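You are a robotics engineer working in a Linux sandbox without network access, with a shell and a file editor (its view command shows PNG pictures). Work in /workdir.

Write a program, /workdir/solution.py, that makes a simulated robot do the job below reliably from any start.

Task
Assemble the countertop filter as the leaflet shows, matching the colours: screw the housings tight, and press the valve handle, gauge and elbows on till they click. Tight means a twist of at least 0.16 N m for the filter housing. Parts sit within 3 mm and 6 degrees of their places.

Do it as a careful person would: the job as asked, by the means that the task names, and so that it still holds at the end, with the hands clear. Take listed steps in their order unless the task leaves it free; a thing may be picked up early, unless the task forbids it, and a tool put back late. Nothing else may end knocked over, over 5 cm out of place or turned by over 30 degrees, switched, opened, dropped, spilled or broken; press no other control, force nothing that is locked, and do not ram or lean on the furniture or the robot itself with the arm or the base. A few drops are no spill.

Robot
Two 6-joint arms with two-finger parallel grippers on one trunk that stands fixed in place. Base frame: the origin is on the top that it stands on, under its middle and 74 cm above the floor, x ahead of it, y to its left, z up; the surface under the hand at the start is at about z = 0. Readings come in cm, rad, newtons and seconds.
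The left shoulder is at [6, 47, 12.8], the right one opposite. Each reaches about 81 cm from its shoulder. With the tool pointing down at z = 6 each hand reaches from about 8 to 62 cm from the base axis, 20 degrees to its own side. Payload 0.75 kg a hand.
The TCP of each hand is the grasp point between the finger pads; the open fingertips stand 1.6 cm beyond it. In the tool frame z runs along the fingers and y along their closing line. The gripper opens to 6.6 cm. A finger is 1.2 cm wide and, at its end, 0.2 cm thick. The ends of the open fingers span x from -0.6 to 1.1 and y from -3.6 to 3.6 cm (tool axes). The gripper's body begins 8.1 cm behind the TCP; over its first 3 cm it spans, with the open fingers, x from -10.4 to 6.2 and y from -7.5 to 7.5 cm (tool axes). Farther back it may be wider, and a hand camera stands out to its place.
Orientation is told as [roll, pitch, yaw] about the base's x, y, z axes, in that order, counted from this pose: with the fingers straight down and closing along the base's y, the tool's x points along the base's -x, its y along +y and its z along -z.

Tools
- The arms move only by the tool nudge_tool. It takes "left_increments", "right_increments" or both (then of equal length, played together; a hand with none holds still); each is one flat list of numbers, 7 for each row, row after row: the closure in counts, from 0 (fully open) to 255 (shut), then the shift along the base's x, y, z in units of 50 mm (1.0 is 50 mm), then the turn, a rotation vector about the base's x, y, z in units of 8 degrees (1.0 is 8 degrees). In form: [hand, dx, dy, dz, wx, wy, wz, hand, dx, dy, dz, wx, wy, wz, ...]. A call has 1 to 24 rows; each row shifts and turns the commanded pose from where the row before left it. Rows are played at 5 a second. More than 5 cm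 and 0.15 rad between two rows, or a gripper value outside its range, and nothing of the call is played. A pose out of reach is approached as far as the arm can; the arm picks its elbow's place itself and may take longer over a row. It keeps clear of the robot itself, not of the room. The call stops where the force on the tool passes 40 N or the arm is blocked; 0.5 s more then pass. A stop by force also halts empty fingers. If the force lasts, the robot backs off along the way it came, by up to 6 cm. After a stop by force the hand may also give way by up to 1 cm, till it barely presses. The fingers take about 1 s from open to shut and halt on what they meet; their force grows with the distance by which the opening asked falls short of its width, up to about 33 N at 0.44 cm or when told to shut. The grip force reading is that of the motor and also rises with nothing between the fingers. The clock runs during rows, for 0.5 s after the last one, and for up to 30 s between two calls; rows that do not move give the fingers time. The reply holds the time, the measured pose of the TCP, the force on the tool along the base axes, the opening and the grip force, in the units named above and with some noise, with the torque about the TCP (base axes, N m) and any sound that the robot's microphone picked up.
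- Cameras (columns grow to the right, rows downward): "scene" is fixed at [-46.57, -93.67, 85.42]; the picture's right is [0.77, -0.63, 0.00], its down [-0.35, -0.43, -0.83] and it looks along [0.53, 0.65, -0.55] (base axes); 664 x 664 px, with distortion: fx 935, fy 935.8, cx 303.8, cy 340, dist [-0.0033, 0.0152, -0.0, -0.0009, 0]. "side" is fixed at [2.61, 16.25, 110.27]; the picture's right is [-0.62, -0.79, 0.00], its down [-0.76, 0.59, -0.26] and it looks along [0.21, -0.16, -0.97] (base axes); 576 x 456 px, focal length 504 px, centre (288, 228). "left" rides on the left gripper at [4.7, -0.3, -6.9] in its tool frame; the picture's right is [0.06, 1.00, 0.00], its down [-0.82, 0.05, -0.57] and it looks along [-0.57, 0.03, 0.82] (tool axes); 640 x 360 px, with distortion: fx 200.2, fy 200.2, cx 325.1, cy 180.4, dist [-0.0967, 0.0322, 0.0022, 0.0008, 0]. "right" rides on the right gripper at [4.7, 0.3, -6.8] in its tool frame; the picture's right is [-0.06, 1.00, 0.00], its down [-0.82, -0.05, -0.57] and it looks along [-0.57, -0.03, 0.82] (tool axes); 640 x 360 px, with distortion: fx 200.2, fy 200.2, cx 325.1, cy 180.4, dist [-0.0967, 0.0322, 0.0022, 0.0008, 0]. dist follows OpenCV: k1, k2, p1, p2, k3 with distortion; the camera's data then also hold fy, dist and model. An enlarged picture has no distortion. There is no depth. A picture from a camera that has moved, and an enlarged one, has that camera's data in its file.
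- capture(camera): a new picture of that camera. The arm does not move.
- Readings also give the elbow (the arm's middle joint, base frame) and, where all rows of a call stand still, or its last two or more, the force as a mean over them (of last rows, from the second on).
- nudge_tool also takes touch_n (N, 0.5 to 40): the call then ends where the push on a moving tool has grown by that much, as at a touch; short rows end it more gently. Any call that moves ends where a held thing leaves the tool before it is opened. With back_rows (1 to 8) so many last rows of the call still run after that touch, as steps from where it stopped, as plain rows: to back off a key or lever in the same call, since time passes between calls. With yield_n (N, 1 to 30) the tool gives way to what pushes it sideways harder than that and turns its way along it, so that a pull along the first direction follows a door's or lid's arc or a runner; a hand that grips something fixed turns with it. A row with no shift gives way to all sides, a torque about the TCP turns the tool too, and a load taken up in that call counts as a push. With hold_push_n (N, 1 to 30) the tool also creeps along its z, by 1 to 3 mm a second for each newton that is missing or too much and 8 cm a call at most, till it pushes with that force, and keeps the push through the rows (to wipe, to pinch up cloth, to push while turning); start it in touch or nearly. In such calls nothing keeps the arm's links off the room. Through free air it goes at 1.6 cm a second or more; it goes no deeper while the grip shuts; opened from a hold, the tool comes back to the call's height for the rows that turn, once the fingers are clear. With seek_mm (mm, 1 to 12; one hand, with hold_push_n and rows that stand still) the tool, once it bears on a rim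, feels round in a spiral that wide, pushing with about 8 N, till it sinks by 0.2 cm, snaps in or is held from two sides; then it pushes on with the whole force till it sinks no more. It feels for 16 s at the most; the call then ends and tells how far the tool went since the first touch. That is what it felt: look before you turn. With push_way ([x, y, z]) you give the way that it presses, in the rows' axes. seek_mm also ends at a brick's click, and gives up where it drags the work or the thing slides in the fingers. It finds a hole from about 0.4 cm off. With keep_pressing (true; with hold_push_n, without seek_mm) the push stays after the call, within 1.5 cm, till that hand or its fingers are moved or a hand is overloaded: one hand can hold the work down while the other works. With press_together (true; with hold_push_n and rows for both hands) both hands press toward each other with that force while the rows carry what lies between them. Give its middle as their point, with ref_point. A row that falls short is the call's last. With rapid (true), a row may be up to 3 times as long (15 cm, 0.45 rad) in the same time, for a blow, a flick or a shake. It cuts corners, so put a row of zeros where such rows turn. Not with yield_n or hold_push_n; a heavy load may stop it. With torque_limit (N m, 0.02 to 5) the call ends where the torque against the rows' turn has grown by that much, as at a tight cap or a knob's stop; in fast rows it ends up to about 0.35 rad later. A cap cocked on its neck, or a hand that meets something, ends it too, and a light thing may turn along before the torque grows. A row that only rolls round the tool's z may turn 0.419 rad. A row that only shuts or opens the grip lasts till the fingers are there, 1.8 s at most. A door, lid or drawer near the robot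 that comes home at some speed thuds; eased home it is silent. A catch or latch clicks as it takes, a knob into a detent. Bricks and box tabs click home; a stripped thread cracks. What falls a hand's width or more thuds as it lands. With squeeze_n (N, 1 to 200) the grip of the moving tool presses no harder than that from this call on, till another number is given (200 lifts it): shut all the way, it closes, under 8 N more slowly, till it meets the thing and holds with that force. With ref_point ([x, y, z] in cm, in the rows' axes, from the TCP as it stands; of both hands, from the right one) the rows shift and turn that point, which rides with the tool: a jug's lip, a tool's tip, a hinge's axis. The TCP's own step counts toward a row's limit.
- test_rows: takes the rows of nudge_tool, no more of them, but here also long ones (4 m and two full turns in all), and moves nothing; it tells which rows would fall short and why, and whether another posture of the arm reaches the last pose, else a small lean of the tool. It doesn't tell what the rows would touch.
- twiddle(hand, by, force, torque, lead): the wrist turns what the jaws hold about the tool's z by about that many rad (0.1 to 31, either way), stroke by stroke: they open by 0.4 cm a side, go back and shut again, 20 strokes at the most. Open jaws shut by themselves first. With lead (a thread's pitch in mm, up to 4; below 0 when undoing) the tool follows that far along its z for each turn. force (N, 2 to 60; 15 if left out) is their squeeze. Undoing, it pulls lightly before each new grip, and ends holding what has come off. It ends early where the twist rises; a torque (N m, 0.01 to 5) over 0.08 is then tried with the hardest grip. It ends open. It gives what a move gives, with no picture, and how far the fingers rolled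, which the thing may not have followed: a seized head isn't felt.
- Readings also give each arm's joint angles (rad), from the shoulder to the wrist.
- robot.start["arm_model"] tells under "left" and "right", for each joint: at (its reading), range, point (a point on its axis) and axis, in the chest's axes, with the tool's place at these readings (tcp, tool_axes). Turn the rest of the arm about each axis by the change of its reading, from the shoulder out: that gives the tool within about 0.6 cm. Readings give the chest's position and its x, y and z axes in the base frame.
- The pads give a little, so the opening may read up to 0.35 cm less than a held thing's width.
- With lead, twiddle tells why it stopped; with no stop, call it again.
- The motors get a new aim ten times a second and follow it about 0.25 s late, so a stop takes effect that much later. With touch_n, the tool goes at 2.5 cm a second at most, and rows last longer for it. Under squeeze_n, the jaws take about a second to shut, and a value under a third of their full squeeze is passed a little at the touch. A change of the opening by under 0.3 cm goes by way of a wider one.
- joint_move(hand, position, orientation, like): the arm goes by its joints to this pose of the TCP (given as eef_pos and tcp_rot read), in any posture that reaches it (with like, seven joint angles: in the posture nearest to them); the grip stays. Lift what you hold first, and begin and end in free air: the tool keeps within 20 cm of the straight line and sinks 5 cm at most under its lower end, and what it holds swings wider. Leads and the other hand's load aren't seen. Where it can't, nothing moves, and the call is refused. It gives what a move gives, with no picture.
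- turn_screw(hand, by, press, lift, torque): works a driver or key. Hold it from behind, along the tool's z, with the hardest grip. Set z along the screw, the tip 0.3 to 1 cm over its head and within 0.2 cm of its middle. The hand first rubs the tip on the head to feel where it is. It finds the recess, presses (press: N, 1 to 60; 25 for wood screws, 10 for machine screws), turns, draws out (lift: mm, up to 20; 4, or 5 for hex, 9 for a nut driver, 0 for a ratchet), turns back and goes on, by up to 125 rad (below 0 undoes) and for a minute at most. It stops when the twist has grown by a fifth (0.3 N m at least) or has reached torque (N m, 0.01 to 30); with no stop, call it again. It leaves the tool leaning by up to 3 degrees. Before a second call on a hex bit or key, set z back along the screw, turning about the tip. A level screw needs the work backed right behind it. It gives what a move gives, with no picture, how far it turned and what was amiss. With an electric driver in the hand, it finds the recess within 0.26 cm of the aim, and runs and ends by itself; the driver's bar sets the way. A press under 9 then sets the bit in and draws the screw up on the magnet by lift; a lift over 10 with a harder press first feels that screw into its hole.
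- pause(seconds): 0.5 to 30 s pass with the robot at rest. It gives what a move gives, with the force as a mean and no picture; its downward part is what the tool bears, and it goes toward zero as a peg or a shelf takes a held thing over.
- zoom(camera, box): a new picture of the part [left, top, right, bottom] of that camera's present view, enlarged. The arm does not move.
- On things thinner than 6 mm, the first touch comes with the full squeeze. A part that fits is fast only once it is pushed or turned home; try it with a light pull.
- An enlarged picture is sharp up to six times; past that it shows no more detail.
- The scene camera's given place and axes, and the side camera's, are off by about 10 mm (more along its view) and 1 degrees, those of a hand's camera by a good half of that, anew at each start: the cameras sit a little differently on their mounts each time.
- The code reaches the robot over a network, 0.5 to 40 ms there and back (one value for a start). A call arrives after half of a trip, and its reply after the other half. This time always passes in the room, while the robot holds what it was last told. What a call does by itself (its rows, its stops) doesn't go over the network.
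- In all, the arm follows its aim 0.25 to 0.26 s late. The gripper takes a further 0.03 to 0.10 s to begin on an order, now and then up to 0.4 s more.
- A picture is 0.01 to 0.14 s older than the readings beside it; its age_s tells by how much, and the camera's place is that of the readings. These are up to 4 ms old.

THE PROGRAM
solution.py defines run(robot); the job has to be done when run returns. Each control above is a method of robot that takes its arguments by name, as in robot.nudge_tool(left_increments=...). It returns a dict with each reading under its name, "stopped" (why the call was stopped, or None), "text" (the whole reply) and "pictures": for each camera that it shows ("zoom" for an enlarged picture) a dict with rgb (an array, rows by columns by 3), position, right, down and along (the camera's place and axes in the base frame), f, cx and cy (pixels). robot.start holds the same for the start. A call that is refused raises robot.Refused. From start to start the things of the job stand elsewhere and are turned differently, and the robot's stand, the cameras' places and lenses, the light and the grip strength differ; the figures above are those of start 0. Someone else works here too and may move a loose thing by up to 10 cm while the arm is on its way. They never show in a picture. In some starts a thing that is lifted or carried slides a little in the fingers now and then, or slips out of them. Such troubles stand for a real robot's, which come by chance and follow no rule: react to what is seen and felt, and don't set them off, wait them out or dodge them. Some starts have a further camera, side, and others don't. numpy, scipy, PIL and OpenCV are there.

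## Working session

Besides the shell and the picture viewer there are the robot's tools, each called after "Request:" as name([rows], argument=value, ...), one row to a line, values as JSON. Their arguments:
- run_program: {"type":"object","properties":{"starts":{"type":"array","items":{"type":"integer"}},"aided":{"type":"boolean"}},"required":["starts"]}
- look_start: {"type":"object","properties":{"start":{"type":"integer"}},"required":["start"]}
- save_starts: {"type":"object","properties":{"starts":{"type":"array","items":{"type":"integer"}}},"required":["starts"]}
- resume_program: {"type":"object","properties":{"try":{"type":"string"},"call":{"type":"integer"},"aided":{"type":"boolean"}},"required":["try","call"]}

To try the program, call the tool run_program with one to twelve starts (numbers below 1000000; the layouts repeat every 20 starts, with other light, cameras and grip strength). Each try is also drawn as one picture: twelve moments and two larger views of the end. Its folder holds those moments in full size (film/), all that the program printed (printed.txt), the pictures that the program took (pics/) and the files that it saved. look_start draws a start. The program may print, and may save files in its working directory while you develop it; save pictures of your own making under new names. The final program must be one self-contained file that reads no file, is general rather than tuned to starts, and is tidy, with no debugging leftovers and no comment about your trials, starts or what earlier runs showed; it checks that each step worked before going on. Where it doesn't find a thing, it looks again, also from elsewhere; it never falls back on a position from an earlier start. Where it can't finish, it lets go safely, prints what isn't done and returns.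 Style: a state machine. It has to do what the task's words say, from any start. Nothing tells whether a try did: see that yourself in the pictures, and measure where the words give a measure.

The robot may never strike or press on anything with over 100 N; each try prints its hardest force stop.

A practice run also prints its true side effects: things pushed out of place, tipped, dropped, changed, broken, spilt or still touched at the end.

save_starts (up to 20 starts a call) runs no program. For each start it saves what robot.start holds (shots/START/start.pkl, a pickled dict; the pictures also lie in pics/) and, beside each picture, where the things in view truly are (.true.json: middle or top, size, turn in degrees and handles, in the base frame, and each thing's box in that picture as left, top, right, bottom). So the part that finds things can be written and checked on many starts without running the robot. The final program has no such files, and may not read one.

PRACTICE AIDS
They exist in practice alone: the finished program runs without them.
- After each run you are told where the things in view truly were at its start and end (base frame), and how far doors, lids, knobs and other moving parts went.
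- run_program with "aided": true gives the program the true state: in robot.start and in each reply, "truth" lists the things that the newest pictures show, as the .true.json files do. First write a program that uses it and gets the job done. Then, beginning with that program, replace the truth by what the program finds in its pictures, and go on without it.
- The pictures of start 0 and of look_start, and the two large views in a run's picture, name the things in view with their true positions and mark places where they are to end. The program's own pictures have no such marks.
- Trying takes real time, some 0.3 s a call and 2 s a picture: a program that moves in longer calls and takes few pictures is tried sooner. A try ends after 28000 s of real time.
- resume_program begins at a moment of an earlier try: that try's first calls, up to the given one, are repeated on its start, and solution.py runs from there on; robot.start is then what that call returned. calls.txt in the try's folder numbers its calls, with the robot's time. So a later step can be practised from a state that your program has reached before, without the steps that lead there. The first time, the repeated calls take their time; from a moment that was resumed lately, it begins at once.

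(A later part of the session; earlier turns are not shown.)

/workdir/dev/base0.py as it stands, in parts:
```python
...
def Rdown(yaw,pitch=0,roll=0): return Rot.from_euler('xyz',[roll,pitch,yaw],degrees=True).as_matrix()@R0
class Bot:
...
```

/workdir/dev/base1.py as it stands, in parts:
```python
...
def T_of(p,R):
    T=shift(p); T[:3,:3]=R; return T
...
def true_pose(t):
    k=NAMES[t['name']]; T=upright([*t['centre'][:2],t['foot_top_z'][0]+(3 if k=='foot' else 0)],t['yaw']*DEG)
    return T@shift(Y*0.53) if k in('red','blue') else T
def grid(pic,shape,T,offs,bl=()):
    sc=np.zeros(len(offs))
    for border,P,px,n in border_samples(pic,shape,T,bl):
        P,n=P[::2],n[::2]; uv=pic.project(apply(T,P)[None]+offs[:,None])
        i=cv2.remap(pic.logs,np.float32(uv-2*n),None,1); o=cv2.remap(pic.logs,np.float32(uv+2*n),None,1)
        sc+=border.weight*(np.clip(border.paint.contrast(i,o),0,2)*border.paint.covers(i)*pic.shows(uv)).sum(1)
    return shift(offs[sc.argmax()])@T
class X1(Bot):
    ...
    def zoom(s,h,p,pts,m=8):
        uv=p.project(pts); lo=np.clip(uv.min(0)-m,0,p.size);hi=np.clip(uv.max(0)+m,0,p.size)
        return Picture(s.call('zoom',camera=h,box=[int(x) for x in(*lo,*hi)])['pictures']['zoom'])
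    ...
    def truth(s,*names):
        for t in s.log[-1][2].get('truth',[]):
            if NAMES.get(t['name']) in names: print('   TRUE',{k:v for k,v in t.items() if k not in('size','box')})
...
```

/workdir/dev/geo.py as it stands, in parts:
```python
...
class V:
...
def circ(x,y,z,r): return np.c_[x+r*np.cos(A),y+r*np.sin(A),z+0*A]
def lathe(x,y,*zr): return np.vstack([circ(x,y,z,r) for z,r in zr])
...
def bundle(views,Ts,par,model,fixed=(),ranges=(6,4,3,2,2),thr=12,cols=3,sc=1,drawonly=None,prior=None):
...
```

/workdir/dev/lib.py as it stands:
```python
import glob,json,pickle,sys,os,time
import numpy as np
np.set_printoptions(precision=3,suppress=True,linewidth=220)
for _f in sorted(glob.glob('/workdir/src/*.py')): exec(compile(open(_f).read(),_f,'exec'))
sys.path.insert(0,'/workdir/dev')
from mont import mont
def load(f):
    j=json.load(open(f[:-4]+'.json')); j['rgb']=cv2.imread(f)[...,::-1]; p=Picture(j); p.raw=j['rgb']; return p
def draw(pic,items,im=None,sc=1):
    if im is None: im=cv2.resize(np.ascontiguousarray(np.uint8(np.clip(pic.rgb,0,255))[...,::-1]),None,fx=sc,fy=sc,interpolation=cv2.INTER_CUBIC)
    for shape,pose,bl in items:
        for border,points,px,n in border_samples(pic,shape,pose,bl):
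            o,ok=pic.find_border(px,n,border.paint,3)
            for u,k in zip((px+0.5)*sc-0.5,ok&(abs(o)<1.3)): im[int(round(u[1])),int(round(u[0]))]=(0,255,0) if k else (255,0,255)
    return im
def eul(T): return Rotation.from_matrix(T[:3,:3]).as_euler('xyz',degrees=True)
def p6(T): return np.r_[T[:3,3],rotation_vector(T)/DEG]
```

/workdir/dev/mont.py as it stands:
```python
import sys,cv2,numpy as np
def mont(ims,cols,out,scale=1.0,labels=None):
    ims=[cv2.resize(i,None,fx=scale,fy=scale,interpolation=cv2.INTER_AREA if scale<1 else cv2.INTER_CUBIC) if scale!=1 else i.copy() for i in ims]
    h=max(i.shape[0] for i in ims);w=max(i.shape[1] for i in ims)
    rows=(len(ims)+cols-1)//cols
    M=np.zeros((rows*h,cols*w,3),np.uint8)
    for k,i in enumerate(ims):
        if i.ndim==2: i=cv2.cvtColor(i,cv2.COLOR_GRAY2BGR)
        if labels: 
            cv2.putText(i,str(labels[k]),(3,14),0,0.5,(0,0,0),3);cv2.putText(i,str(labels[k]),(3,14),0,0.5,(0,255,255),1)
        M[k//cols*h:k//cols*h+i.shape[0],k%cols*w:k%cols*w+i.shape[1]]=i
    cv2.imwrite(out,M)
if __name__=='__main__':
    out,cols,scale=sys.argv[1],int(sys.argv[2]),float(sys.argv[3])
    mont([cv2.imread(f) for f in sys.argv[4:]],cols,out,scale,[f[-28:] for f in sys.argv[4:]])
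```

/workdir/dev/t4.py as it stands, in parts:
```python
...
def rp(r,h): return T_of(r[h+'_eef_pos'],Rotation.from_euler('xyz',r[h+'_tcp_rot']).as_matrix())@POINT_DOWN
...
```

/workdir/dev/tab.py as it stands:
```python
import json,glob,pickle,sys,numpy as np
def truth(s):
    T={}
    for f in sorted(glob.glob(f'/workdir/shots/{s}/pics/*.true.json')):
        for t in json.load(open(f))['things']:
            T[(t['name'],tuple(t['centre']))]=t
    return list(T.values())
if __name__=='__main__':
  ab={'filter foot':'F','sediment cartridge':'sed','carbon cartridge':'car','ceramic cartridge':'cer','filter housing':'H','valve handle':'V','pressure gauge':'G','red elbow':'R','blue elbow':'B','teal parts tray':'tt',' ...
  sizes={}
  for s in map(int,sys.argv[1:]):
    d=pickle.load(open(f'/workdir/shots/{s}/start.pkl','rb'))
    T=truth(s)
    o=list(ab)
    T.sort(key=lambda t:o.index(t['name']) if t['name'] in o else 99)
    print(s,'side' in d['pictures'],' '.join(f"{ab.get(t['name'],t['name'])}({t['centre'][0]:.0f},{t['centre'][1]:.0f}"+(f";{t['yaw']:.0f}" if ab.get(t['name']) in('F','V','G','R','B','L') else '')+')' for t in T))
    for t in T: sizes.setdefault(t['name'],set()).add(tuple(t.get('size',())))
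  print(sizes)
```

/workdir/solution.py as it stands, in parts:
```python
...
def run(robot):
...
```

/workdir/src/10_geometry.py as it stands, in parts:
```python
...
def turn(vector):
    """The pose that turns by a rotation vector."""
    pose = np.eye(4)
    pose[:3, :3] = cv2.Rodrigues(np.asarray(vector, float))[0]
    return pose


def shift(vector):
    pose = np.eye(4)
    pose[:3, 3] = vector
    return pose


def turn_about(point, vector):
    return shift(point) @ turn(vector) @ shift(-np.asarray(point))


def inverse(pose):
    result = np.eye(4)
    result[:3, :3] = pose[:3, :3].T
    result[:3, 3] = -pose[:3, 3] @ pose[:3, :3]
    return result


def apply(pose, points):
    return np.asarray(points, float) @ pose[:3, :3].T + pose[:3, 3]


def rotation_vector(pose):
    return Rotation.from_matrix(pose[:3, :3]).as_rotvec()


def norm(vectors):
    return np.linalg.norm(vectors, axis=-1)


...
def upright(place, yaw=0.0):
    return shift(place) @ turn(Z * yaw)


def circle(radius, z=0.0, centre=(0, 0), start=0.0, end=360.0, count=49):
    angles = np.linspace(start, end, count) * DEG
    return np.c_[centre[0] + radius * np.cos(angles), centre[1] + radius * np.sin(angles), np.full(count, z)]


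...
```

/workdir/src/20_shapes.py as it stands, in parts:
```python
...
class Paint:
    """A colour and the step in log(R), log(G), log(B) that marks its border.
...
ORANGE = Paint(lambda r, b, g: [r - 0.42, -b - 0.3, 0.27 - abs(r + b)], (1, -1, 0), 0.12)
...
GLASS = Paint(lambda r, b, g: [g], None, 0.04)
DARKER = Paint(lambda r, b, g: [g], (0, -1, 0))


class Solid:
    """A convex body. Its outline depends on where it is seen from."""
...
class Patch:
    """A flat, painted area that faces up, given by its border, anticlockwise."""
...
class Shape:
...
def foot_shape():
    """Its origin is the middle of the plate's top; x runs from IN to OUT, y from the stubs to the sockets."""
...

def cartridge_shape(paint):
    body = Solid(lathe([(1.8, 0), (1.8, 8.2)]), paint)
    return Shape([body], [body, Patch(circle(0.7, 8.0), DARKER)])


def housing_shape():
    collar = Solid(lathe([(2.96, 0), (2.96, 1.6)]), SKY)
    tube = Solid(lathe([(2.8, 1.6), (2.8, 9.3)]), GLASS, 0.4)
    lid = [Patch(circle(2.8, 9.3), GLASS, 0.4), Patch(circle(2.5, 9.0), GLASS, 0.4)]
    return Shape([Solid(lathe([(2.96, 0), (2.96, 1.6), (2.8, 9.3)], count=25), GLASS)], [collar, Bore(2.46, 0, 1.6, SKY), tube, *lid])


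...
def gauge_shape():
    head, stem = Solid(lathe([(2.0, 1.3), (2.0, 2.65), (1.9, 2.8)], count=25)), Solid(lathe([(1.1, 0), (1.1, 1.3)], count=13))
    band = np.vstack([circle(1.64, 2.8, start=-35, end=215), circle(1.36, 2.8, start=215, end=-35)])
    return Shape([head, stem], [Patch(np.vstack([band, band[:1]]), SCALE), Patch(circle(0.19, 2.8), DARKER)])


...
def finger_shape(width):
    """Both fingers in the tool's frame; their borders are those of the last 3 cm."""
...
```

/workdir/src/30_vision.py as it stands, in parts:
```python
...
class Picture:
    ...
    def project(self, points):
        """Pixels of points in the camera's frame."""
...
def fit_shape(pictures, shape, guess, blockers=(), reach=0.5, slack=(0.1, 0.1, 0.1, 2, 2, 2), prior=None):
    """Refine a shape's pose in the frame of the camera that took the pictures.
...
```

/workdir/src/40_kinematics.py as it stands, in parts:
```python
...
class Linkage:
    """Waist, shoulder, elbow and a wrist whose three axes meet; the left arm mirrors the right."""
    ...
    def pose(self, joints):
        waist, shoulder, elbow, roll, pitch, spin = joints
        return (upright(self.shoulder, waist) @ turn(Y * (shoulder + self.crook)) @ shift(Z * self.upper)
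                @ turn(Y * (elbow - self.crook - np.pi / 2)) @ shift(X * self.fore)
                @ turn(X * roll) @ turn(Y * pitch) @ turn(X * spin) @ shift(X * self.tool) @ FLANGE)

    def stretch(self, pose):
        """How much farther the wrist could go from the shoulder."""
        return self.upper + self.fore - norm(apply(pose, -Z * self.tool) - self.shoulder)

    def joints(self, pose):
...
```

View /workdir/v/a.png

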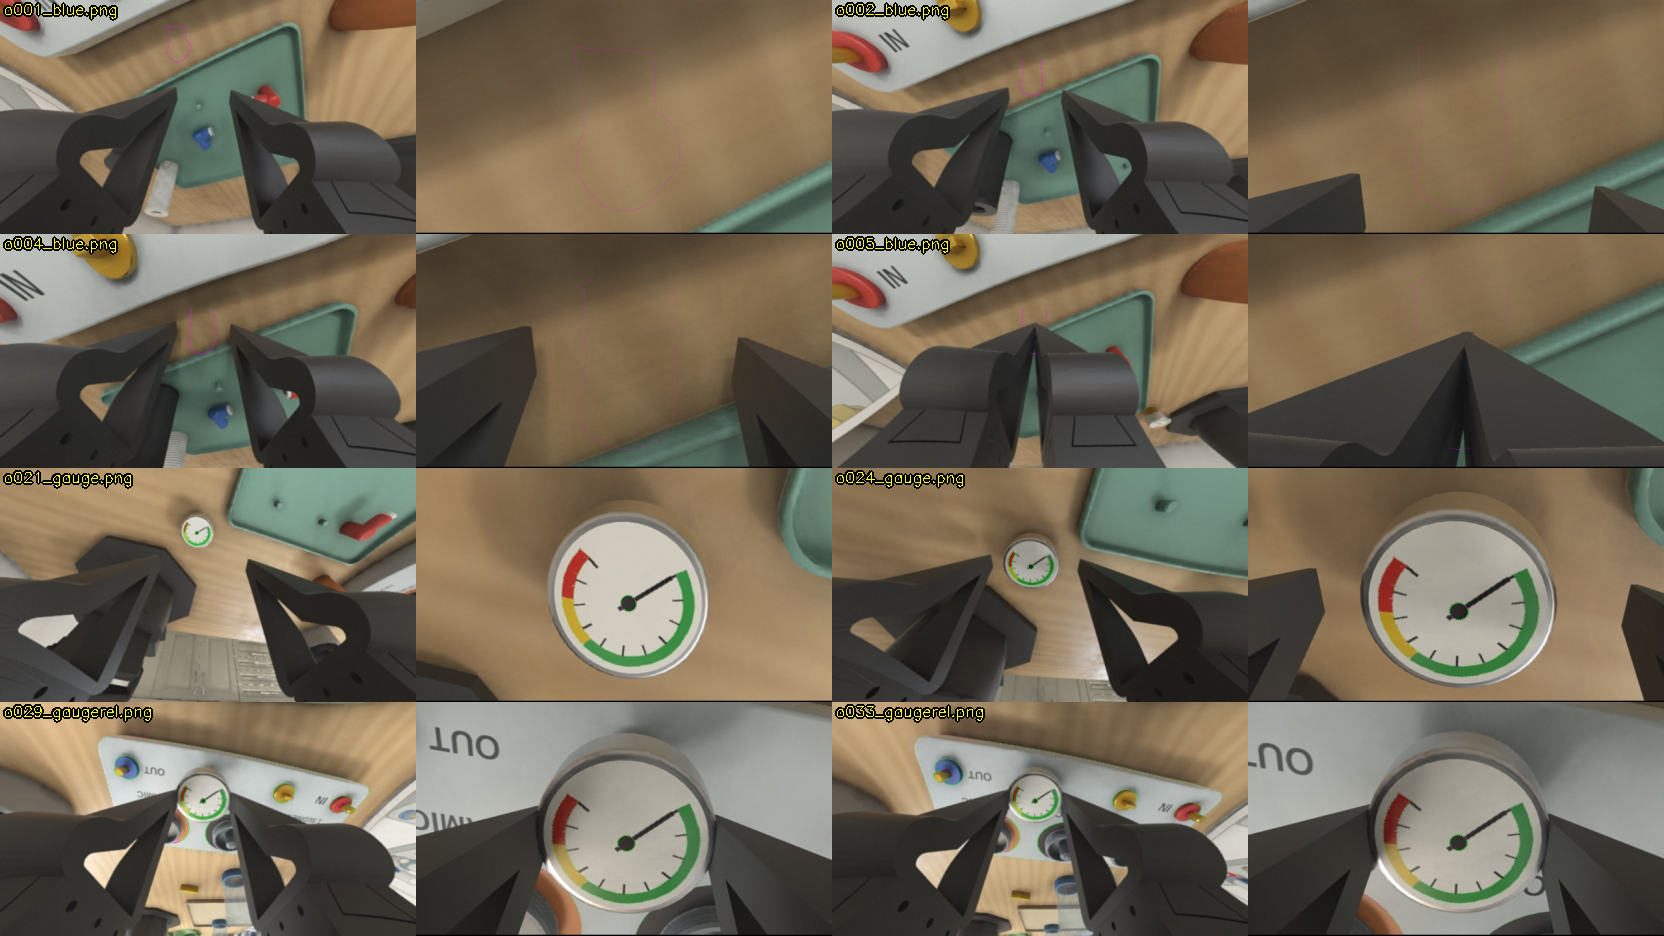

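```bash
cd /workdir/runs/014_start7; ls film; python3 - <<'E'
import pickle,numpy as np
L=pickle.load(open('log.pkl','rb'))
for i,(n,k,r) in enumerate(L[:8]): print(i,n,r.get('time'),r.get('left_eef_pos'),[ (t['centre'],t['yaw'],t['tilt']) for t in r.get('truth',[]) if t['name']=='blue elbow'],[l for l in r['text'].split('\n') if 'heard' in l])
for i,(n,k,r) in enumerate(L[66:86]):
    if n=='nudge_tool': print(i+66,r['left_eef_pos'],r['left_joint angles'],r['left_ft_force'],[l[:200] for l in r['text'].split('\n') if not l.startswith(('left_','right_','chest','time','stops'))])
print(L[0][2]['arm_model']['left']['range'])
print([k for k in L[108][2]], [r.get('heard') for n,k,r in L if 'heard' in r])
E
python3 ../../dev/mont.py ../../v/a.png 2 0.65 $(ls o*_ceramic.png | sed -n '1p;3p;5p') $(ls o*ceramicrel* | sed -n '2p;4p;7p')
```

```text
00_0s.png
01_11s.png
02_26s.png
03_32s.png
04_42s.png
05_54s.png
06_68s.png
07_79s.png
08_91s.png
09_97s.png
10_110s.png
11_116s.png
0 start 0.0 [31.37, 16.35, 28.86] [([31.6, 13.4, 2.0], -28.0, 0)] []
1 nudge_tool 3.1 [31.35, 16.36, 28.88] [([31.6, 13.4, 2.0], -28.0, 0)] []
2 nudge_tool 3.8 [31.35, 16.36, 28.88] [([31.6, 13.4, 2.0], -28.0, 0)] []
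3 nudge_tool 6.1 [31.95, 14.24, 20.49] [([31.6, 13.4, 2.0], -28.0, 0)] []
4 nudge_tool 8.0 [31.9, 14.1, 7.78] [([36.4, 22.3, 1.2], 46.0, 93)] []
5 capture None None [([36.4, 22.3, 1.2], 46.0, 93)] []
6 zoom None None [([36.4, 22.3, 1.2], 46.0, 93)] []
7 nudge_tool 9.2 [32.92, 11.21, 5.22] [([36.4, 22.3, 1.2], 46.0, 93)] []
67 [17.95, 5.36, 22.62] [1.295, 0.243, 0.0, 1.26, -0.009, 1.62, -0.407] [0.9, -1.3, -1.5] ["left joints allow a turn about the tool's z of: [2.618, -3.316]"]
68 [20.68, 37.22, 24.18] [0.497, -0.564, 0.0, 2.044, 0.082, 1.726, -2.405] [1.2, -1.4, 1.9] ["left joints allow a turn about the tool's z of: [0.524, -5.411]"]
69 [20.59, 37.55, 11.47] [0.485, -0.517, 0.0, 2.443, 0.082, 1.272, -2.459] [0.0, -0.1, 2.6] ["left joints allow a turn about the tool's z of: [0.524, -5.411]"]
72 [19.98, 38.39, 5.48] [0.545, -0.48, 0.0, 2.642, 0.007, 0.976, -2.47] [1.4, -1.0, 0.9] ["left joints allow a turn about the tool's z of: [0.524, 0.0]"]
75 [20.06, 38.32, 3.69] [0.545, -0.421, 0.0, 2.676, 0.007, 0.883, -2.473] [0.3, 0.0, 1.7] ["left hand out of reach, approached as far as the arm can: row 1 (row 1: the arm would meet the robot's body; short by 0.9 cm and 0.0 rad)", "left joints allow a turn about the tool's z of: [0.524, 0.0]"]
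78 [20.06, 38.32, 3.65] [0.545, -0.419, 0.0, 2.676, 0.007, 0.881, -2.473] [-0.1, 0.0, 0.3] ["left hand out of reach, approached as far as the arm can: row 1 (row 1: the arm would meet the robot's body; short by 1.1 cm and 0.0 rad)", "left joints allow a turn about the tool's z of: [0.524, 0.0]"]
81 [20.07, 38.45, 3.61] [0.538, -0.419, 0.0, 2.677, 0.009, 0.88, -2.489] [2.1, -1.0, 2.2] ["left joints allow a turn about the tool's z of: [0.524, 0.0]"]
82 [19.58, 38.66, 7.16] [0.538, -0.527, 0.0, 2.608, 0.012, 1.079, -2.491] [0.0, -0.9, -3.4] ["left joints allow a turn about the tool's z of: [0.524, -5.411]"]
85 [19.86, 38.49, 20.14] [0.536, -0.649, 0.0, 2.227, 0.012, 1.58, -2.491] [-0.2, -0.2, -2.5] ["left joints allow a turn about the tool's z of: [0.524, -5.411]"]
[[-3.05433, 3.05433], [-1.81514, 1.22173], [0.0, 0.0], [0.03491, 3.10669], [-3.05433, 3.05433], [-1.8326, 2.19911], [-3.05433, 3.05433]]
['stopped', 'text', 'time', 'left_eef_pos', 'left_tcp_rot', 'left_ft_force', 'left_mean force', 'left_wrist_torque', 'left_width', 'left_grip_force', 'left_joint angles', 'left_elbow', 'right_eef_pos', 'right_tcp_rot', 'right_ft_force', 'right_mean force', 'right_wrist_torque', 'right_width', 'right_grip_force', 'right_joint angles', 'right_elbow', "left joints allow a turn about the tool's z of", 'chest position', 'chest axes', 'heard', 'stops so far', 'truth', 'pictures'] ['snap']
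```

View /workdir/v/a.png

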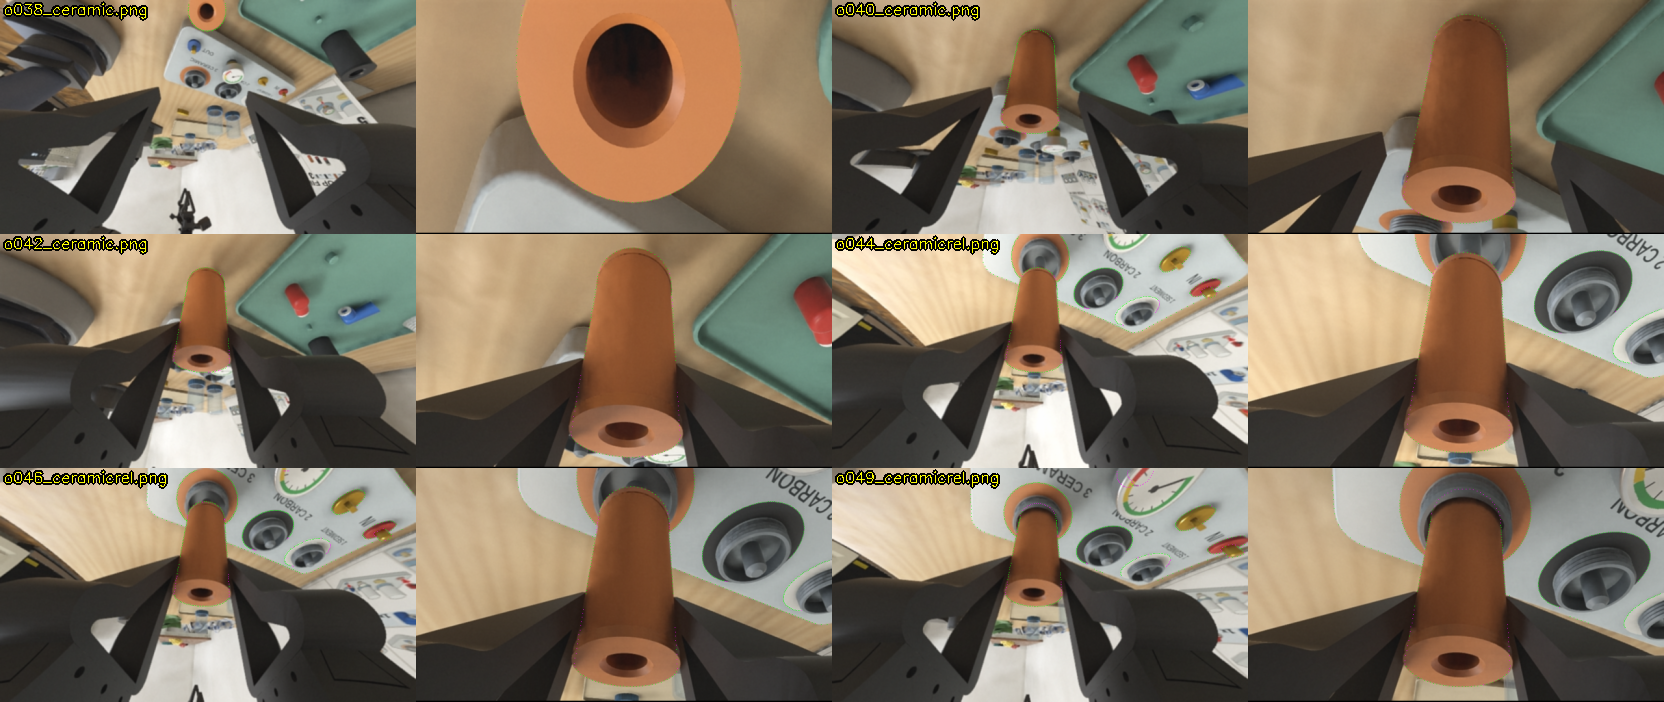

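```bash
cd /workdir/dev; cat > t6.py <<'E'
from t4 import *
from scipy.optimize import least_squares
def foot_obs(run,h):
    L=pickle.load(open(f'../runs/{run}/log.pkl','rb')); st=L[0][2]; K=Linkage(st['arm_model'][h],np.array(st['chest position']))
    p=load(f'../runs/{run}/pics/000_{h}.png'); M0=inverse(p.pose)@rp(st,h); F=finger_shape(6.6); g=np.arange(-1.8,1.81,0.15)
    M=fit_shape([p],F,grid(p,F,M0,box(g,g,g)),reach=0.25,slack=(.008,.008,.008,1,1,1)).pose
    from tab import truth
    W=[true_pose(t) for t in truth(int(run.split('start')[1])) if t['name']=='filter foot'][0]; obs=[]
    for f in sorted(glob.glob(f'../runs/{run}/pics/*_{h}.png')):
        p=load(f); T=p.pose@M0
        if obs and np.abs(p6(inverse(obs[-1][0])@T)).max()<1.5: continue
        G=M@inverse(T)@W; g=np.arange(-3,3.01,0.3); G=grid(p,FOOT,G,box(g,g,[-1,0,1])); r=fit_shape([p],FOOT,fit_shape([p],FOOT,G,reach=1.5).pose,reach=0.5)
        if r.count>150 and r.share>0.4: obs.append((T,r))
    return K,M,W,obs
if __name__=='__main__':
 for run,h in(('014_start7','left'),('006_start13','left'),('006_start13','right'),('007_start4','right'),('007_start4','left'),('002_start15','right'),('002_start15','left')):
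    K,M,W,obs=foot_obs(run,h); print(run,h,len(obs))
    if len(obs)<3: continue
    def errs(x):
        out=[]
        for T,r in obs:
            q=K.joints(T); w=apply(T,-Z*15)-K.shoulder; lever=norm(w[:2]); d=x[:6].copy(); d[1]+=x[6]*lever/40; d[2]+=x[7]*(lever-K.upper*np.sin(q[1]+K.crook))/30
            Tt=K.pose(q+d)@shift(x[11:14])@turn(x[8:11]); E=inverse(Tt@inverse(M)@r.pose)@W@upright([x[14],x[15],0],x[16]); out.append(np.r_[rotation_vector(E),E[:3,3]])
        return np.array(out)
    sig=np.r_[[.03]*6,.01,.01,[.008]*3,[.1]*3,.1,.1,.01]; Ws=[np.linalg.inv(np.linalg.cholesky(r.covariance+np.diag(np.r_[[.003]*3,[.08]*3]**2))) for T,r in obs]
    s=least_squares(lambda x:np.r_[np.ravel([w@e for w,e in zip(Ws,errs(x))]),x/sig],np.zeros(17),loss='soft_l1'); u=np.r_[[1/DEG]*3,1,1,1]
    print(' x',s.x[:11]/DEG,s.x[11:]); print(' before',np.median(abs(errs(s.x*0)),0)*u,' after',np.median(abs(errs(s.x)),0)*u,np.percentile(abs(errs(s.x)),90,axis=0)*u)
E
python3 t6.py
```

```text
014_start7 left 17
 x [-0.37  -0.109 -0.359  0.655  0.418 -0.281  0.114  0.148  0.098  0.091 -0.02 ] [ 0.02   0.033 -0.144 -0.015  0.03   0.003]
 before [0.488 0.298 0.489 0.05  0.12  0.231]  after [0.068 0.029 0.025 0.024 0.018 0.015] [0.154 0.099 0.07  0.047 0.043 0.041]
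006_start13 left 1
006_start13 right 7
 x [-0.768 -0.011  0.147  0.862  0.718  1.56  -0.027 -0.054 -0.133  0.22   0.083] [ 0.105  0.017 -0.265  0.033 -0.035 -0.004]
 before [1.312 0.094 2.305 0.442 0.096 0.251]  after [0.124 0.036 0.02  0.024 0.009 0.01 ] [0.192 0.09  0.033 0.038 0.03  0.019]
007_start4 right 5
 x [-0.713  0.316 -0.187  1.503  1.243  0.311 -0.275 -0.067  0.094 -0.457  0.022] [-0.026  0.011 -0.073  0.061 -0.113 -0.01 ]
 before [0.829 1.595 0.514 0.683 0.61  0.579]  after [0.369 0.297 0.165 0.159 0.035 0.053] [0.431 0.724 0.495 0.458 0.266 0.177]
007_start4 left 5
 x [ 1.04  -1.015  0.256 -2.753 -0.489 -1.881  0.271  0.01   0.008  0.728 -0.092] [-0.005  0.13  -0.029 -0.001  0.002 -0.004]
 before [3.06  1.602 3.792 0.76  1.443 0.739]  after [0.202 0.216 0.198 0.279 0.178 0.101] [0.262 0.299 0.361 0.336 0.252 0.147]Traceback (most recent call last):
  File "/workdir/dev/t6.py", line 17, in <module>
    K,M,W,obs=foot_obs(run,h); print(run,h,len(obs))
              ~~~~~~~~^^^^^^^
  File "/workdir/dev/t6.py", line 4, in foot_obs
    L=pickle.load(open(f'../runs/{run}/log.pkl','rb')); st=L[0][2]; K=Linkage(st['arm_model'][h],np.array(st['chest position']))
                  ~~~~^^^^^^^^^^^^^^^^^^^^^^^^^^^^^^^
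FileNotFoundError: [Errno 2] No such file or directory: '../runs/002_start15/log.pkl'
```

```bash
cd /workdir && cat dev/base1.py - > solution.py <<'E'
def run(robot):
    b=Bot(robot); st=robot.start; K={h:Linkage(st['arm_model'][h],np.array(st['chest position'])) for h in('left','right')}; out=[]
    import re
    def test(h,Ts,show=False):
        A=T_of(*b.cmd[h]); rows=[]
        for T in Ts: rows+=[0,*((T[:3,3]-A[:3,3])/5),*(rotation_vector(T@inverse(A))/DEG/8)]; A=T
        t=time.time(); r=robot.test_rows(**{h+'_increments':[float(x) for x in rows]})
        if show: print({k:v for k,v in r.items() if k not in('pictures','truth')},time.time()-t)
        out.append((h,Ts,r['text'])); return r['text']
    def P(h,r,a,z,spin,tilt): return upright([*K[h].shoulder[:2],0],a*DEG)@shift([r,0,z])@turn(Z*spin*DEG)@turn(-Y*tilt*DEG)@POINT_DOWN
    h='left'
    test(h,[P(h,40,-40,20,0,0)],True)
    Ts=[P(h,40,-40,20,0,0)]+[P(h,r,-40,7,0,0) for r in np.arange(55,60,0.25)]; test(h,Ts,True); print([round(K[h].stretch(T),2) for T in Ts])
    test(h,[P(h,40,-40,20,0,0)]+[P(h,r,-40,3,0,0) for r in np.arange(30,8,-1.)],True)
    for a in(-10,-45,-80):
      for z in(3,8):
        for spin in(0,45,90,135,170):
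            Ts=[P(h,40,a,20,0,0),P(h,30,a,z,spin,0)]+[P(h,r,a,z,spin,0) for r in np.arange(27,7,-1.)]; t=test(h,Ts); m=re.search(r'row (\d+)',t); print(a,z,spin,m and 30-int(m.group(1)),end=' | ')
        print()
    for z in(3,8,20):
      for yaw in(-90,0,-170):
        Ts=[P(h,40,-60,20,0,0)]+[T_of([x,0,z],Rdown(yaw)) for x in np.arange(22,0,-1.)]; t=test(h,Ts); m=re.search(r'row (\d+)',t); print('pole',z,yaw,m and 24-int(m.group(1)),end=' | ')
    pickle.dump(out,open('tests.pkl','wb'))
E
```

```text
(no output)
```

Request:
run_program(starts=[7], aided=true)

```text
start 7: the program ran to its end; ended at 1 s after 42 calls; force stops 0; side effects: none; picture: runs/015_start7/film.png
truly, at the start (base frame, cm): filter foot middle [29.3, 0.7, 2.7], turned 172.0 degrees; sediment cartridge middle [46.8, 27.1, 4.5], turned -49.0 degrees; carbon cartridge middle [41.1, 16.0, 4.5], turned -4.0 degrees; ceramic cartridge middle [17.1, 14.0, 4.1], turned -164.0 degrees; filter housing middle [32.2, -17.2, 4.7], turned 177.0 degrees; filter housing middle [40.1, -18.3, 4.7], turned 0.0 degrees; filter housing middle [31.2, -48.2, 5.1], turned 118.0 degrees; valve handle middle [21.8, -22.2, 0.8], turned 165.0 degrees; pressure gauge middle [20.5, 38.7, 1.4], turned 95.0 degrees; red elbow middle [26.9, 18.8, 2.0], turned 73.0 degrees; blue elbow middle [31.6, 13.4, 2.0], turned -28.0 degrees; teal parts tray middle [35.5, 24.0, 0.7], turned -90.0 degrees; filter leaflet middle [62.0, -9.2, 13.3], turned -88.0 degrees; beige parts tray middle [34.0, -40.5, 0.6], turned -87.0 degrees
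truly, at the end (base frame, cm): filter foot middle [29.3, 0.7, 2.7], turned 172.0 degrees; sediment cartridge middle [46.8, 27.1, 4.5], turned -49.0 degrees; carbon cartridge middle [41.1, 16.0, 4.5], turned -4.0 degrees; ceramic cartridge middle [17.1, 14.0, 4.1], turned -164.0 degrees; filter housing middle [32.2, -17.2, 4.7], turned 177.0 degrees; filter housing middle [40.1, -18.3, 4.7], turned 0.0 degrees; filter housing middle [31.2, -48.2, 5.1], turned 118.0 degrees; valve handle middle [21.8, -22.2, 0.8], turned 165.0 degrees; pressure gauge middle [20.5, 38.7, 1.4], turned 95.0 degrees; red elbow middle [26.9, 18.8, 2.0], turned 73.0 degrees; blue elbow middle [31.6, 13.4, 2.0], turned -28.0 degrees; teal parts tray middle [35.5, 24.0, 0.7], turned -90.0 degrees; filter leaflet middle [62.0, -9.2, 13.3], turned -88.0 degrees; beige parts tray middle [34.0, -40.5, 0.6], turned -87.0 degrees
{'stopped': None, 'text': 'every row is in reach', 'every row is in reach': ''} 0.1295938491821289
{'stopped': None, 'text': 'left hand would fall short: row 20, 21 (row 20: the arm is stretched; short by 0.4 cm and 0.0 rad; no clear posture reaches the last pose from here; it does with the tool turned by [-0.175, -0.192, 0.0] rad about the base axes)', 'left hand would fall short': 'row 20, 21 (row 20: the arm is stretched; short by 0.4 cm and 0.0 rad; no clear posture reaches the last pose from here; it does with the tool turned by [-0.175, -0.192, 0.0] rad about the base axes)'} 0.1141815185546875
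[np.float64(12.23), np.float64(3.79), np.float64(3.55), np.float64(3.31), np.float64(3.06), np.float64(2.82), np.float64(2.58), np.float64(2.34), np.float64(2.09), np.float64(1.85), np.float64(1.61), np.float64(1.37), np.float64(1.12), np.float64(0.88), np.float64(0.64), np.float64(0.39), np.float64(0.15), np.float64(-0.09), np.float64(-0.33), np.float64(-0.58), np.float64(-0.82)]
{'stopped': None, 'text': "left hand would fall short: row 19, 20, 21, 22, 23 (row 19: the arm would meet the robot's body; short by 0.5 cm and 0.0 rad; no clear posture reaches the last pose from here)", 'left hand would fall short': "row 19, 20, 21, 22, 23 (row 19: the arm would meet the robot's body; short by 0.5 cm and 0.0 rad; no clear posture reaches the last pose from here)"} 0.1671733856201172
-10 3 0 13 | -10 3 45 16 | -10 3 90 17 | -10 3 135 16 | -10 3 170 13 | 
-10 8 0 11 | -10 8 45 13 | -10 8 90 14 | -10 8 135 14 | -10 8 170 12 | 
-45 3 0 13 | -45 3 45 17 | -45 3 90 17 | -45 3 135 16 | -45 3 170 13 | 
-45 8 0 12 | -45 8 45 14 | -45 8 90 15 | -45 8 135 13 | -45 8 170 11 | 
-80 3 0 13 | -80 3 45 16 | -80 3 90 16 | -80 3 135 16 | -80 3 170 13 | 
-80 8 0 11 | -80 8 45 13 | -80 8 90 14 | -80 8 135 13 | -80 8 170 11 | 
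pole 3 -90 9 | pole 3 0 7 | pole 3 -170 11 | pole 8 -90 7 | pole 8 0 5 | pole 8 -170 9 | pole 20 -90 2 | pole 20 0 1 | pole 20 -170 5 |
```

```bash
cd /workdir/dev; cat > t7.py <<'E'
from base1 import *
from tab import truth
ims=[]
for s,c in((0,'scene'),(13,'scene'),(0,'side'),(13,'side'),(0,'right'),(13,'right')):
    t=[t for t in truth(s) if t['name']=='filter leaflet'][0]; T=upright([*t['centre'][:2],0],(t['yaw']+90)*DEG)@shift([-9.65,0,0])@turn(-Y*62*DEG)
    p=load(f'../shots/{s}/pics/000_{c}.png'); P=np.array([[0,-21,0],[29.7,-21,0],[29.7,21,0],[0,21,0],[0,-21,0.]]); Q=np.vstack([np.linspace(a,b,40) for a,b in zip(P,P[1:])])
    im=p.raw[...,::-1].copy()
    for u in p.project(apply(inverse(p.pose)@T,Q)): cv2.circle(im,(int(u[0]),int(u[1])),1,(255,0,255),-1)
    ims.append(im[:480])
mont(ims,3,'../v/a.png',0.9)
E
python3 t7.py
```

```text
(no output)
```

View /workdir/v/a.png

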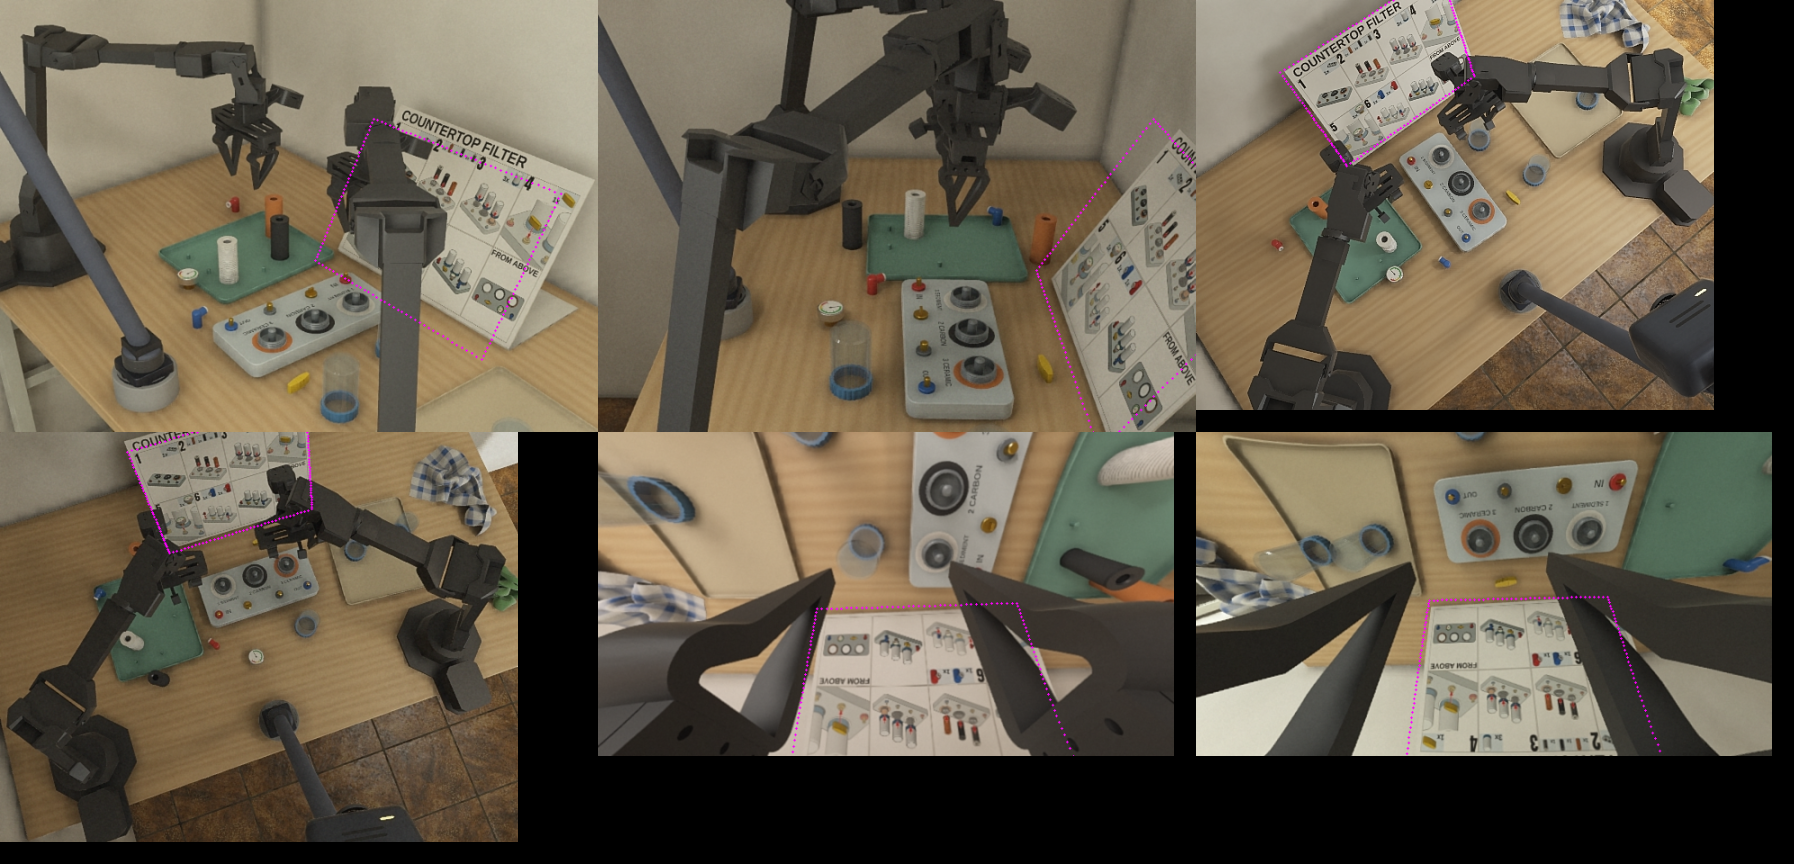

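```bash
cd /workdir/dev && ls ../runs/014_start7/pics | grep zoom.png | tail -16 | tr '\n' ' '; cat > g6.py <<'E'
from geo import *
import sys,lib
def model(p):
    g=type('P',(),p)
    return {'body':lathe(0,0,(0,g.rb),(g.hb,1.8),(g.h,1.8)),'top':circ(0,0,g.h,1.8),'ch':circ(0,0,g.h,g.rc)}
par=dict(rb=1.8,hb=0.15,h=8.2,rc=0.92)
fs=sorted(glob.glob('../runs/014_start7/pics/*zoom.png'))[-13:-6]; views=[V(f) for f in fs]
import re
L=[l for l in open('../runs/014_start7/printed.txt') if 'see ceramic' in l]; print(*L)
P=[np.array(re.search(r'\[(.*?)\]',l).group(1).split(),float) for l in L][1:]
st=pickle.load(open('../runs/014_start7/state154.pkl','rb')); M,M0=st['M']['left'],st['M0']['left']
Ts=[]
for v,p in zip(views,P):
    C=lib.shift(v.p);C[:3,:3]=v.R; T=lib.inverse(C@M0@lib.inverse(M))@lib.shift(p); Ts.append(np.r_[lib.rotation_vector(T),T[:3,3]])
T=M@st['held']['left'][1]; Ts+=[np.r_[lib.rotation_vector(T),T[:3,3]]]*2; views=views[:6]
par,Ts=bundle(views,Ts,par,model,fixed=list(par),ranges=(12,9,6),thr=5,cols=2,sc=1.3)
par,Ts=bundle(views,Ts,par,model,fixed=['hb'],ranges=(6,5,4,3,3),thr=5,cols=3,sc=0.9)
for v,T in zip(views,Ts): print(v.p+v.R@T[3:],(v.R@Rot.from_rotvec(T[:3]).as_matrix())[:,2])
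pickle.dump((fs,Ts),open('cfit.pkl','wb'))
E
python3 g6.py
```

```text
129_zoom.png 132_zoom.png 141_zoom.png 144_zoom.png 148_zoom.png 151_zoom.png 155_zoom.png 161_zoom.png 164_zoom.png 168_zoom.png 171_zoom.png 174_zoom.png 177_zoom.png 181_zoom.png 184_zoom.png 187_zoom.png  see ceramic [17.089 13.927 -0.033] [  -0.008   -0.401 -163.974] 0.98 82
  see ceramic [17.206 13.921 -0.349] [  -1.332   -0.074 -153.809] 0.86 129
  see ceramic [17.216 14.034 -0.261] [  -1.683   -0.44  -153.888] 0.82 123
  see ceramic [17.237 14.064 -0.248] [  -1.581   -0.396 -155.324] 0.8 120
  see ceramic [16.858 14.647  2.671] [  -3.889   -0.09  -147.645] 0.75 108

2879 0.6020978600385176 {'rb': 1.8, 'hb': 0.15, 'h': 8.2, 'rc': 0.92}
2759 0.3696461085920476 {'rb': 1.727, 'hb': 0.15, 'h': 8.269, 'rc': 0.905}
[16.564 13.65  -0.55 ] [0.002 0.02  1.   ]
[16.654 13.594 -0.596] [0.003 0.019 1.   ]
[16.69  13.592 -0.623] [0.002 0.019 1.   ]
[16.294 14.206  2.321] [ 0.021 -0.006  1.   ]
[19.997 -3.005 13.593] [-0.035  0.119  0.992]
[19.662 -1.457  6.851] [-0.003  0.077  0.997]
```

View /workdir/v/a.png

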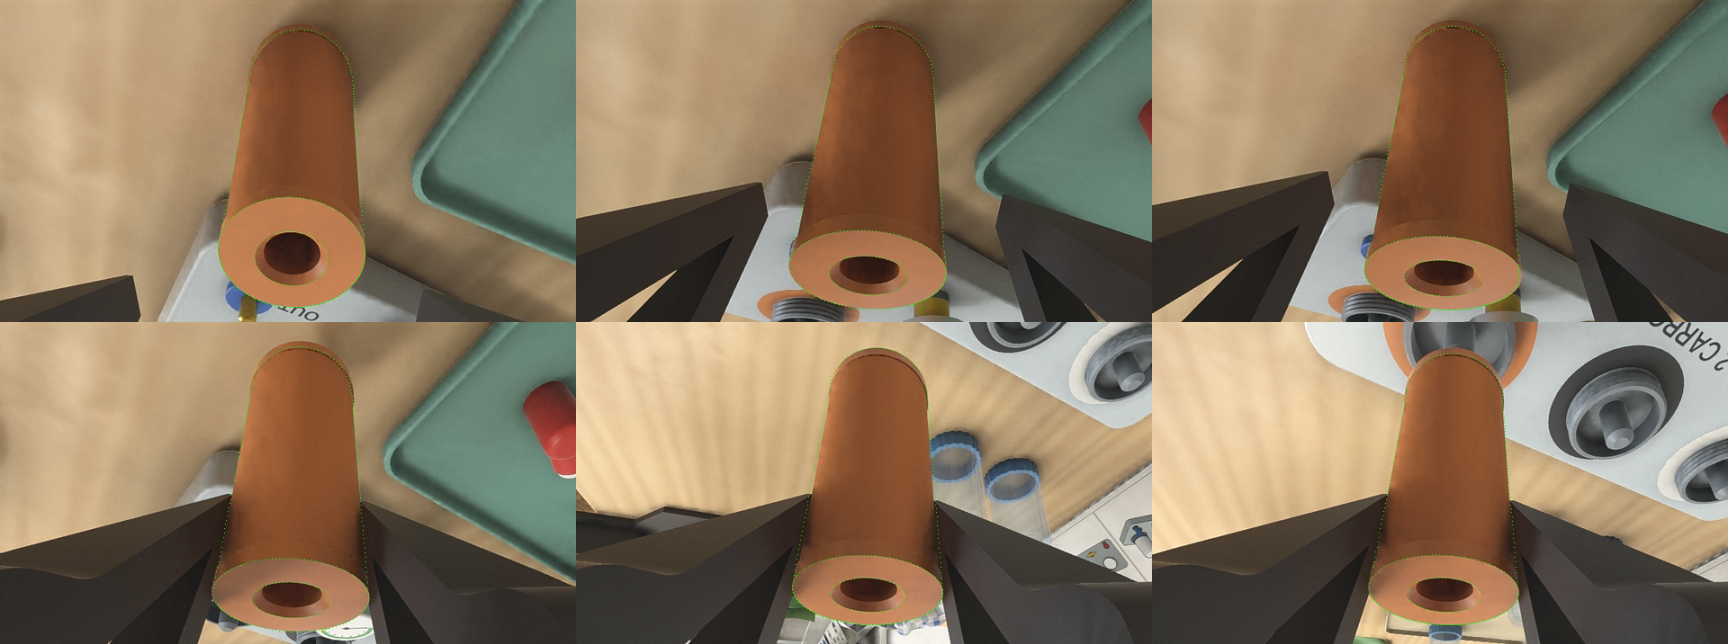

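```bash
cd /workdir && python3 - <<'E'
s=open('src/20_shapes.py').read()
a=s.index('def cartridge_shape');b=s.index('def housing_shape')
s=s[:a]+'''def cartridge_shape(paint):
    solids = [Solid(lathe([(radius, bottom), (radius, top)]), paint, weight)
              for radius, bottom, top, weight in ((1.8, 0, 0.5, 1.5), (1.74, 0.5, 7.7, 0.6), (1.8, 7.7, 8.2, 1))]
    return Shape(solids, [*solids, Patch(circle(1.8, 8.2), SHADE, 0.5), Patch(circle(0.9, 8.2), SHADE, 0.5)])


'''+s[b:]
s=s.replace("DARKER = Paint(lambda r, b, g: [g], (0, -1, 0))","DARKER = Paint(lambda r, b, g: [g], (0, -1, 0))\nSHADE = Paint(lambda r, b, g: [g], None, 0.1)")
s=s.replace("circle(1.64, 2.8, start=-35, end=215), circle(1.36, 2.8, start=215, end=-35)","circle(1.64, 2.72, start=-40, end=210), circle(1.36, 2.72, start=210, end=-40)").replace("Patch(circle(0.19, 2.8), DARKER)","Patch(circle(0.19, 2.72), DARKER)")
open('src/20_shapes.py','w').write(s)
E
cat > dev/t8.py <<'E'
from lib import *
fs,Ts=pickle.load(open('cfit.pkl','rb')); rs=np.random.RandomState(0); ims=[]
st=pickle.load(open('../runs/014_start7/state154.pkl','rb')); M=st['M']['left']; fs=sorted(glob.glob('../runs/014_start7/pics/*zoom.png'))[-13:-1]
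S=cartridge_shape(ORANGE); FOOT=foot_shape()
for k,f in enumerate(fs):
    T=Ts[min(k,5)]; T=shift(T[3:])@turn(T[:3]); p=load(f); bl=[(x,M) for x in finger_shape(3.45 if k>2 else 6.6).solids]
    w=load(f[:-12]+'%03d_left.png'%(int(f[-12:-9])-1))
    R=[fit_shape([p],S,T@turn_about([0,0,7],rs.randn(3)*[.03,.03,0]),bl,reach=0.25,slack=(.1,.1,.01,2,2,2)) for i in range(10)]; r=max(R,key=lambda r:r.share)
    rw=fit_shape([w],S,r.pose,bl,reach=0.2,slack=(.1,.1,.01,2,2,2))
    print(f[-12:],round(r.share,2),(inverse(M)@r.pose)[:3,3],(p.pose@r.pose)[:3,2],'|',np.sort([round(x.share,2) for x in R]),p6(inverse(r.pose)@rw.pose).round(2),round(rw.share,2))
    ims.append(draw(p,[(S,r.pose,bl)],sc=1.5)[:,250:700])
mont(ims,4,'../v/a.png',0.8)
E
cd dev; python3 t8.py
```

```text
144_zoom.png 0.94 [ 4.329  0.291 10.384] [0.008 0.01  1.   ] | [0.94 0.94 0.94 0.94 0.94 0.94 0.94 0.94 0.94 0.94] [-0.02 -0.01 -0.03 -0.07  0.14  0.  ] 0.97
148_zoom.png 0.94 [ 2.866 -0.249  6.838] [0.008 0.01  1.   ] | [0.93 0.93 0.93 0.93 0.94 0.94 0.94 0.94 0.94 0.94] [-0.02 -0.01 -0.01 -0.01  0.08  0.  ] 0.96
151_zoom.png 0.93 [ 2.574 -0.048  6.704] [0.008 0.01  1.   ] | [0.92 0.92 0.92 0.92 0.92 0.92 0.92 0.92 0.93 0.93] [-0.02  0.01 -0.01  0.06  0.07  0.01] 0.94
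155_zoom.png 0.89 [ 2.548 -0.02   6.688] [ 0.024 -0.017  1.   ] | [0.89 0.89 0.89 0.89 0.89 0.89 0.89 0.89 0.89 0.89] [-0.03 -0.   -0.01 -0.    0.1  -0.02] 0.88
161_zoom.png 0.91 [ 2.551 -0.02   6.687] [-0.037  0.121  0.992] | [0.9  0.9  0.9  0.9  0.9  0.91 0.91 0.91 0.91 0.91] [ 0.02  0.01 -0.    0.03 -0.06  0.01] 0.92
164_zoom.png 0.88 [ 2.555 -0.021  6.69 ] [-0.     0.066  0.998] | [0.87 0.87 0.87 0.87 0.87 0.88 0.88 0.88 0.88 0.88] [ 0.02 -0.01 -0.   -0.06 -0.06 -0.  ] 0.91
168_zoom.png 0.87 [ 2.556 -0.022  6.691] [0.004 0.059 0.998] | [0.86 0.86 0.86 0.86 0.86 0.86 0.86 0.86 0.86 0.87] [ 0.03 -0.01 -0.   -0.06 -0.08 -0.02] 0.92
171_zoom.png 0.89 [ 2.557 -0.027  6.688] [0.    0.059 0.998] | [0.88 0.88 0.88 0.88 0.88 0.88 0.88 0.88 0.89 0.89] [ 0.02 -0.02 -0.   -0.07 -0.08 -0.01] 0.92
174_zoom.png 0.91 [ 2.558 -0.024  6.686] [-0.001  0.059  0.998] | [0.9  0.91 0.91 0.91 0.91 0.91 0.91 0.91 0.91 0.91] [ 0.02 -0.02 -0.   -0.08 -0.02 -0.01] 0.93
177_zoom.png 0.65 [ 2.595 -0.019  6.659] [-0.001  0.057  0.998] | [0.62 0.64 0.64 0.64 0.64 0.64 0.64 0.64 0.64 0.65] [ 0.02  0.   -0.01  0.02 -0.06 -0.01] 0.73
181_zoom.png 0.61 [ 2.568 -0.017  6.669] [-0.004  0.062  0.998] | [0.46 0.61 0.61 0.61 0.61 0.61 0.61 0.61 0.61 0.61] [ 0.02  0.01 -0.01  0.02 -0.02 -0.02] 0.74
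184_zoom.png 0.6 [ 2.566 -0.024  6.669] [-0.005  0.062  0.998] | [0.48 0.6  0.6  0.6  0.6  0.6  0.6  0.6  0.6  0.6 ] [ 0.01  0.01 -0.01  0.03 -0.01 -0.01] 0.73
```

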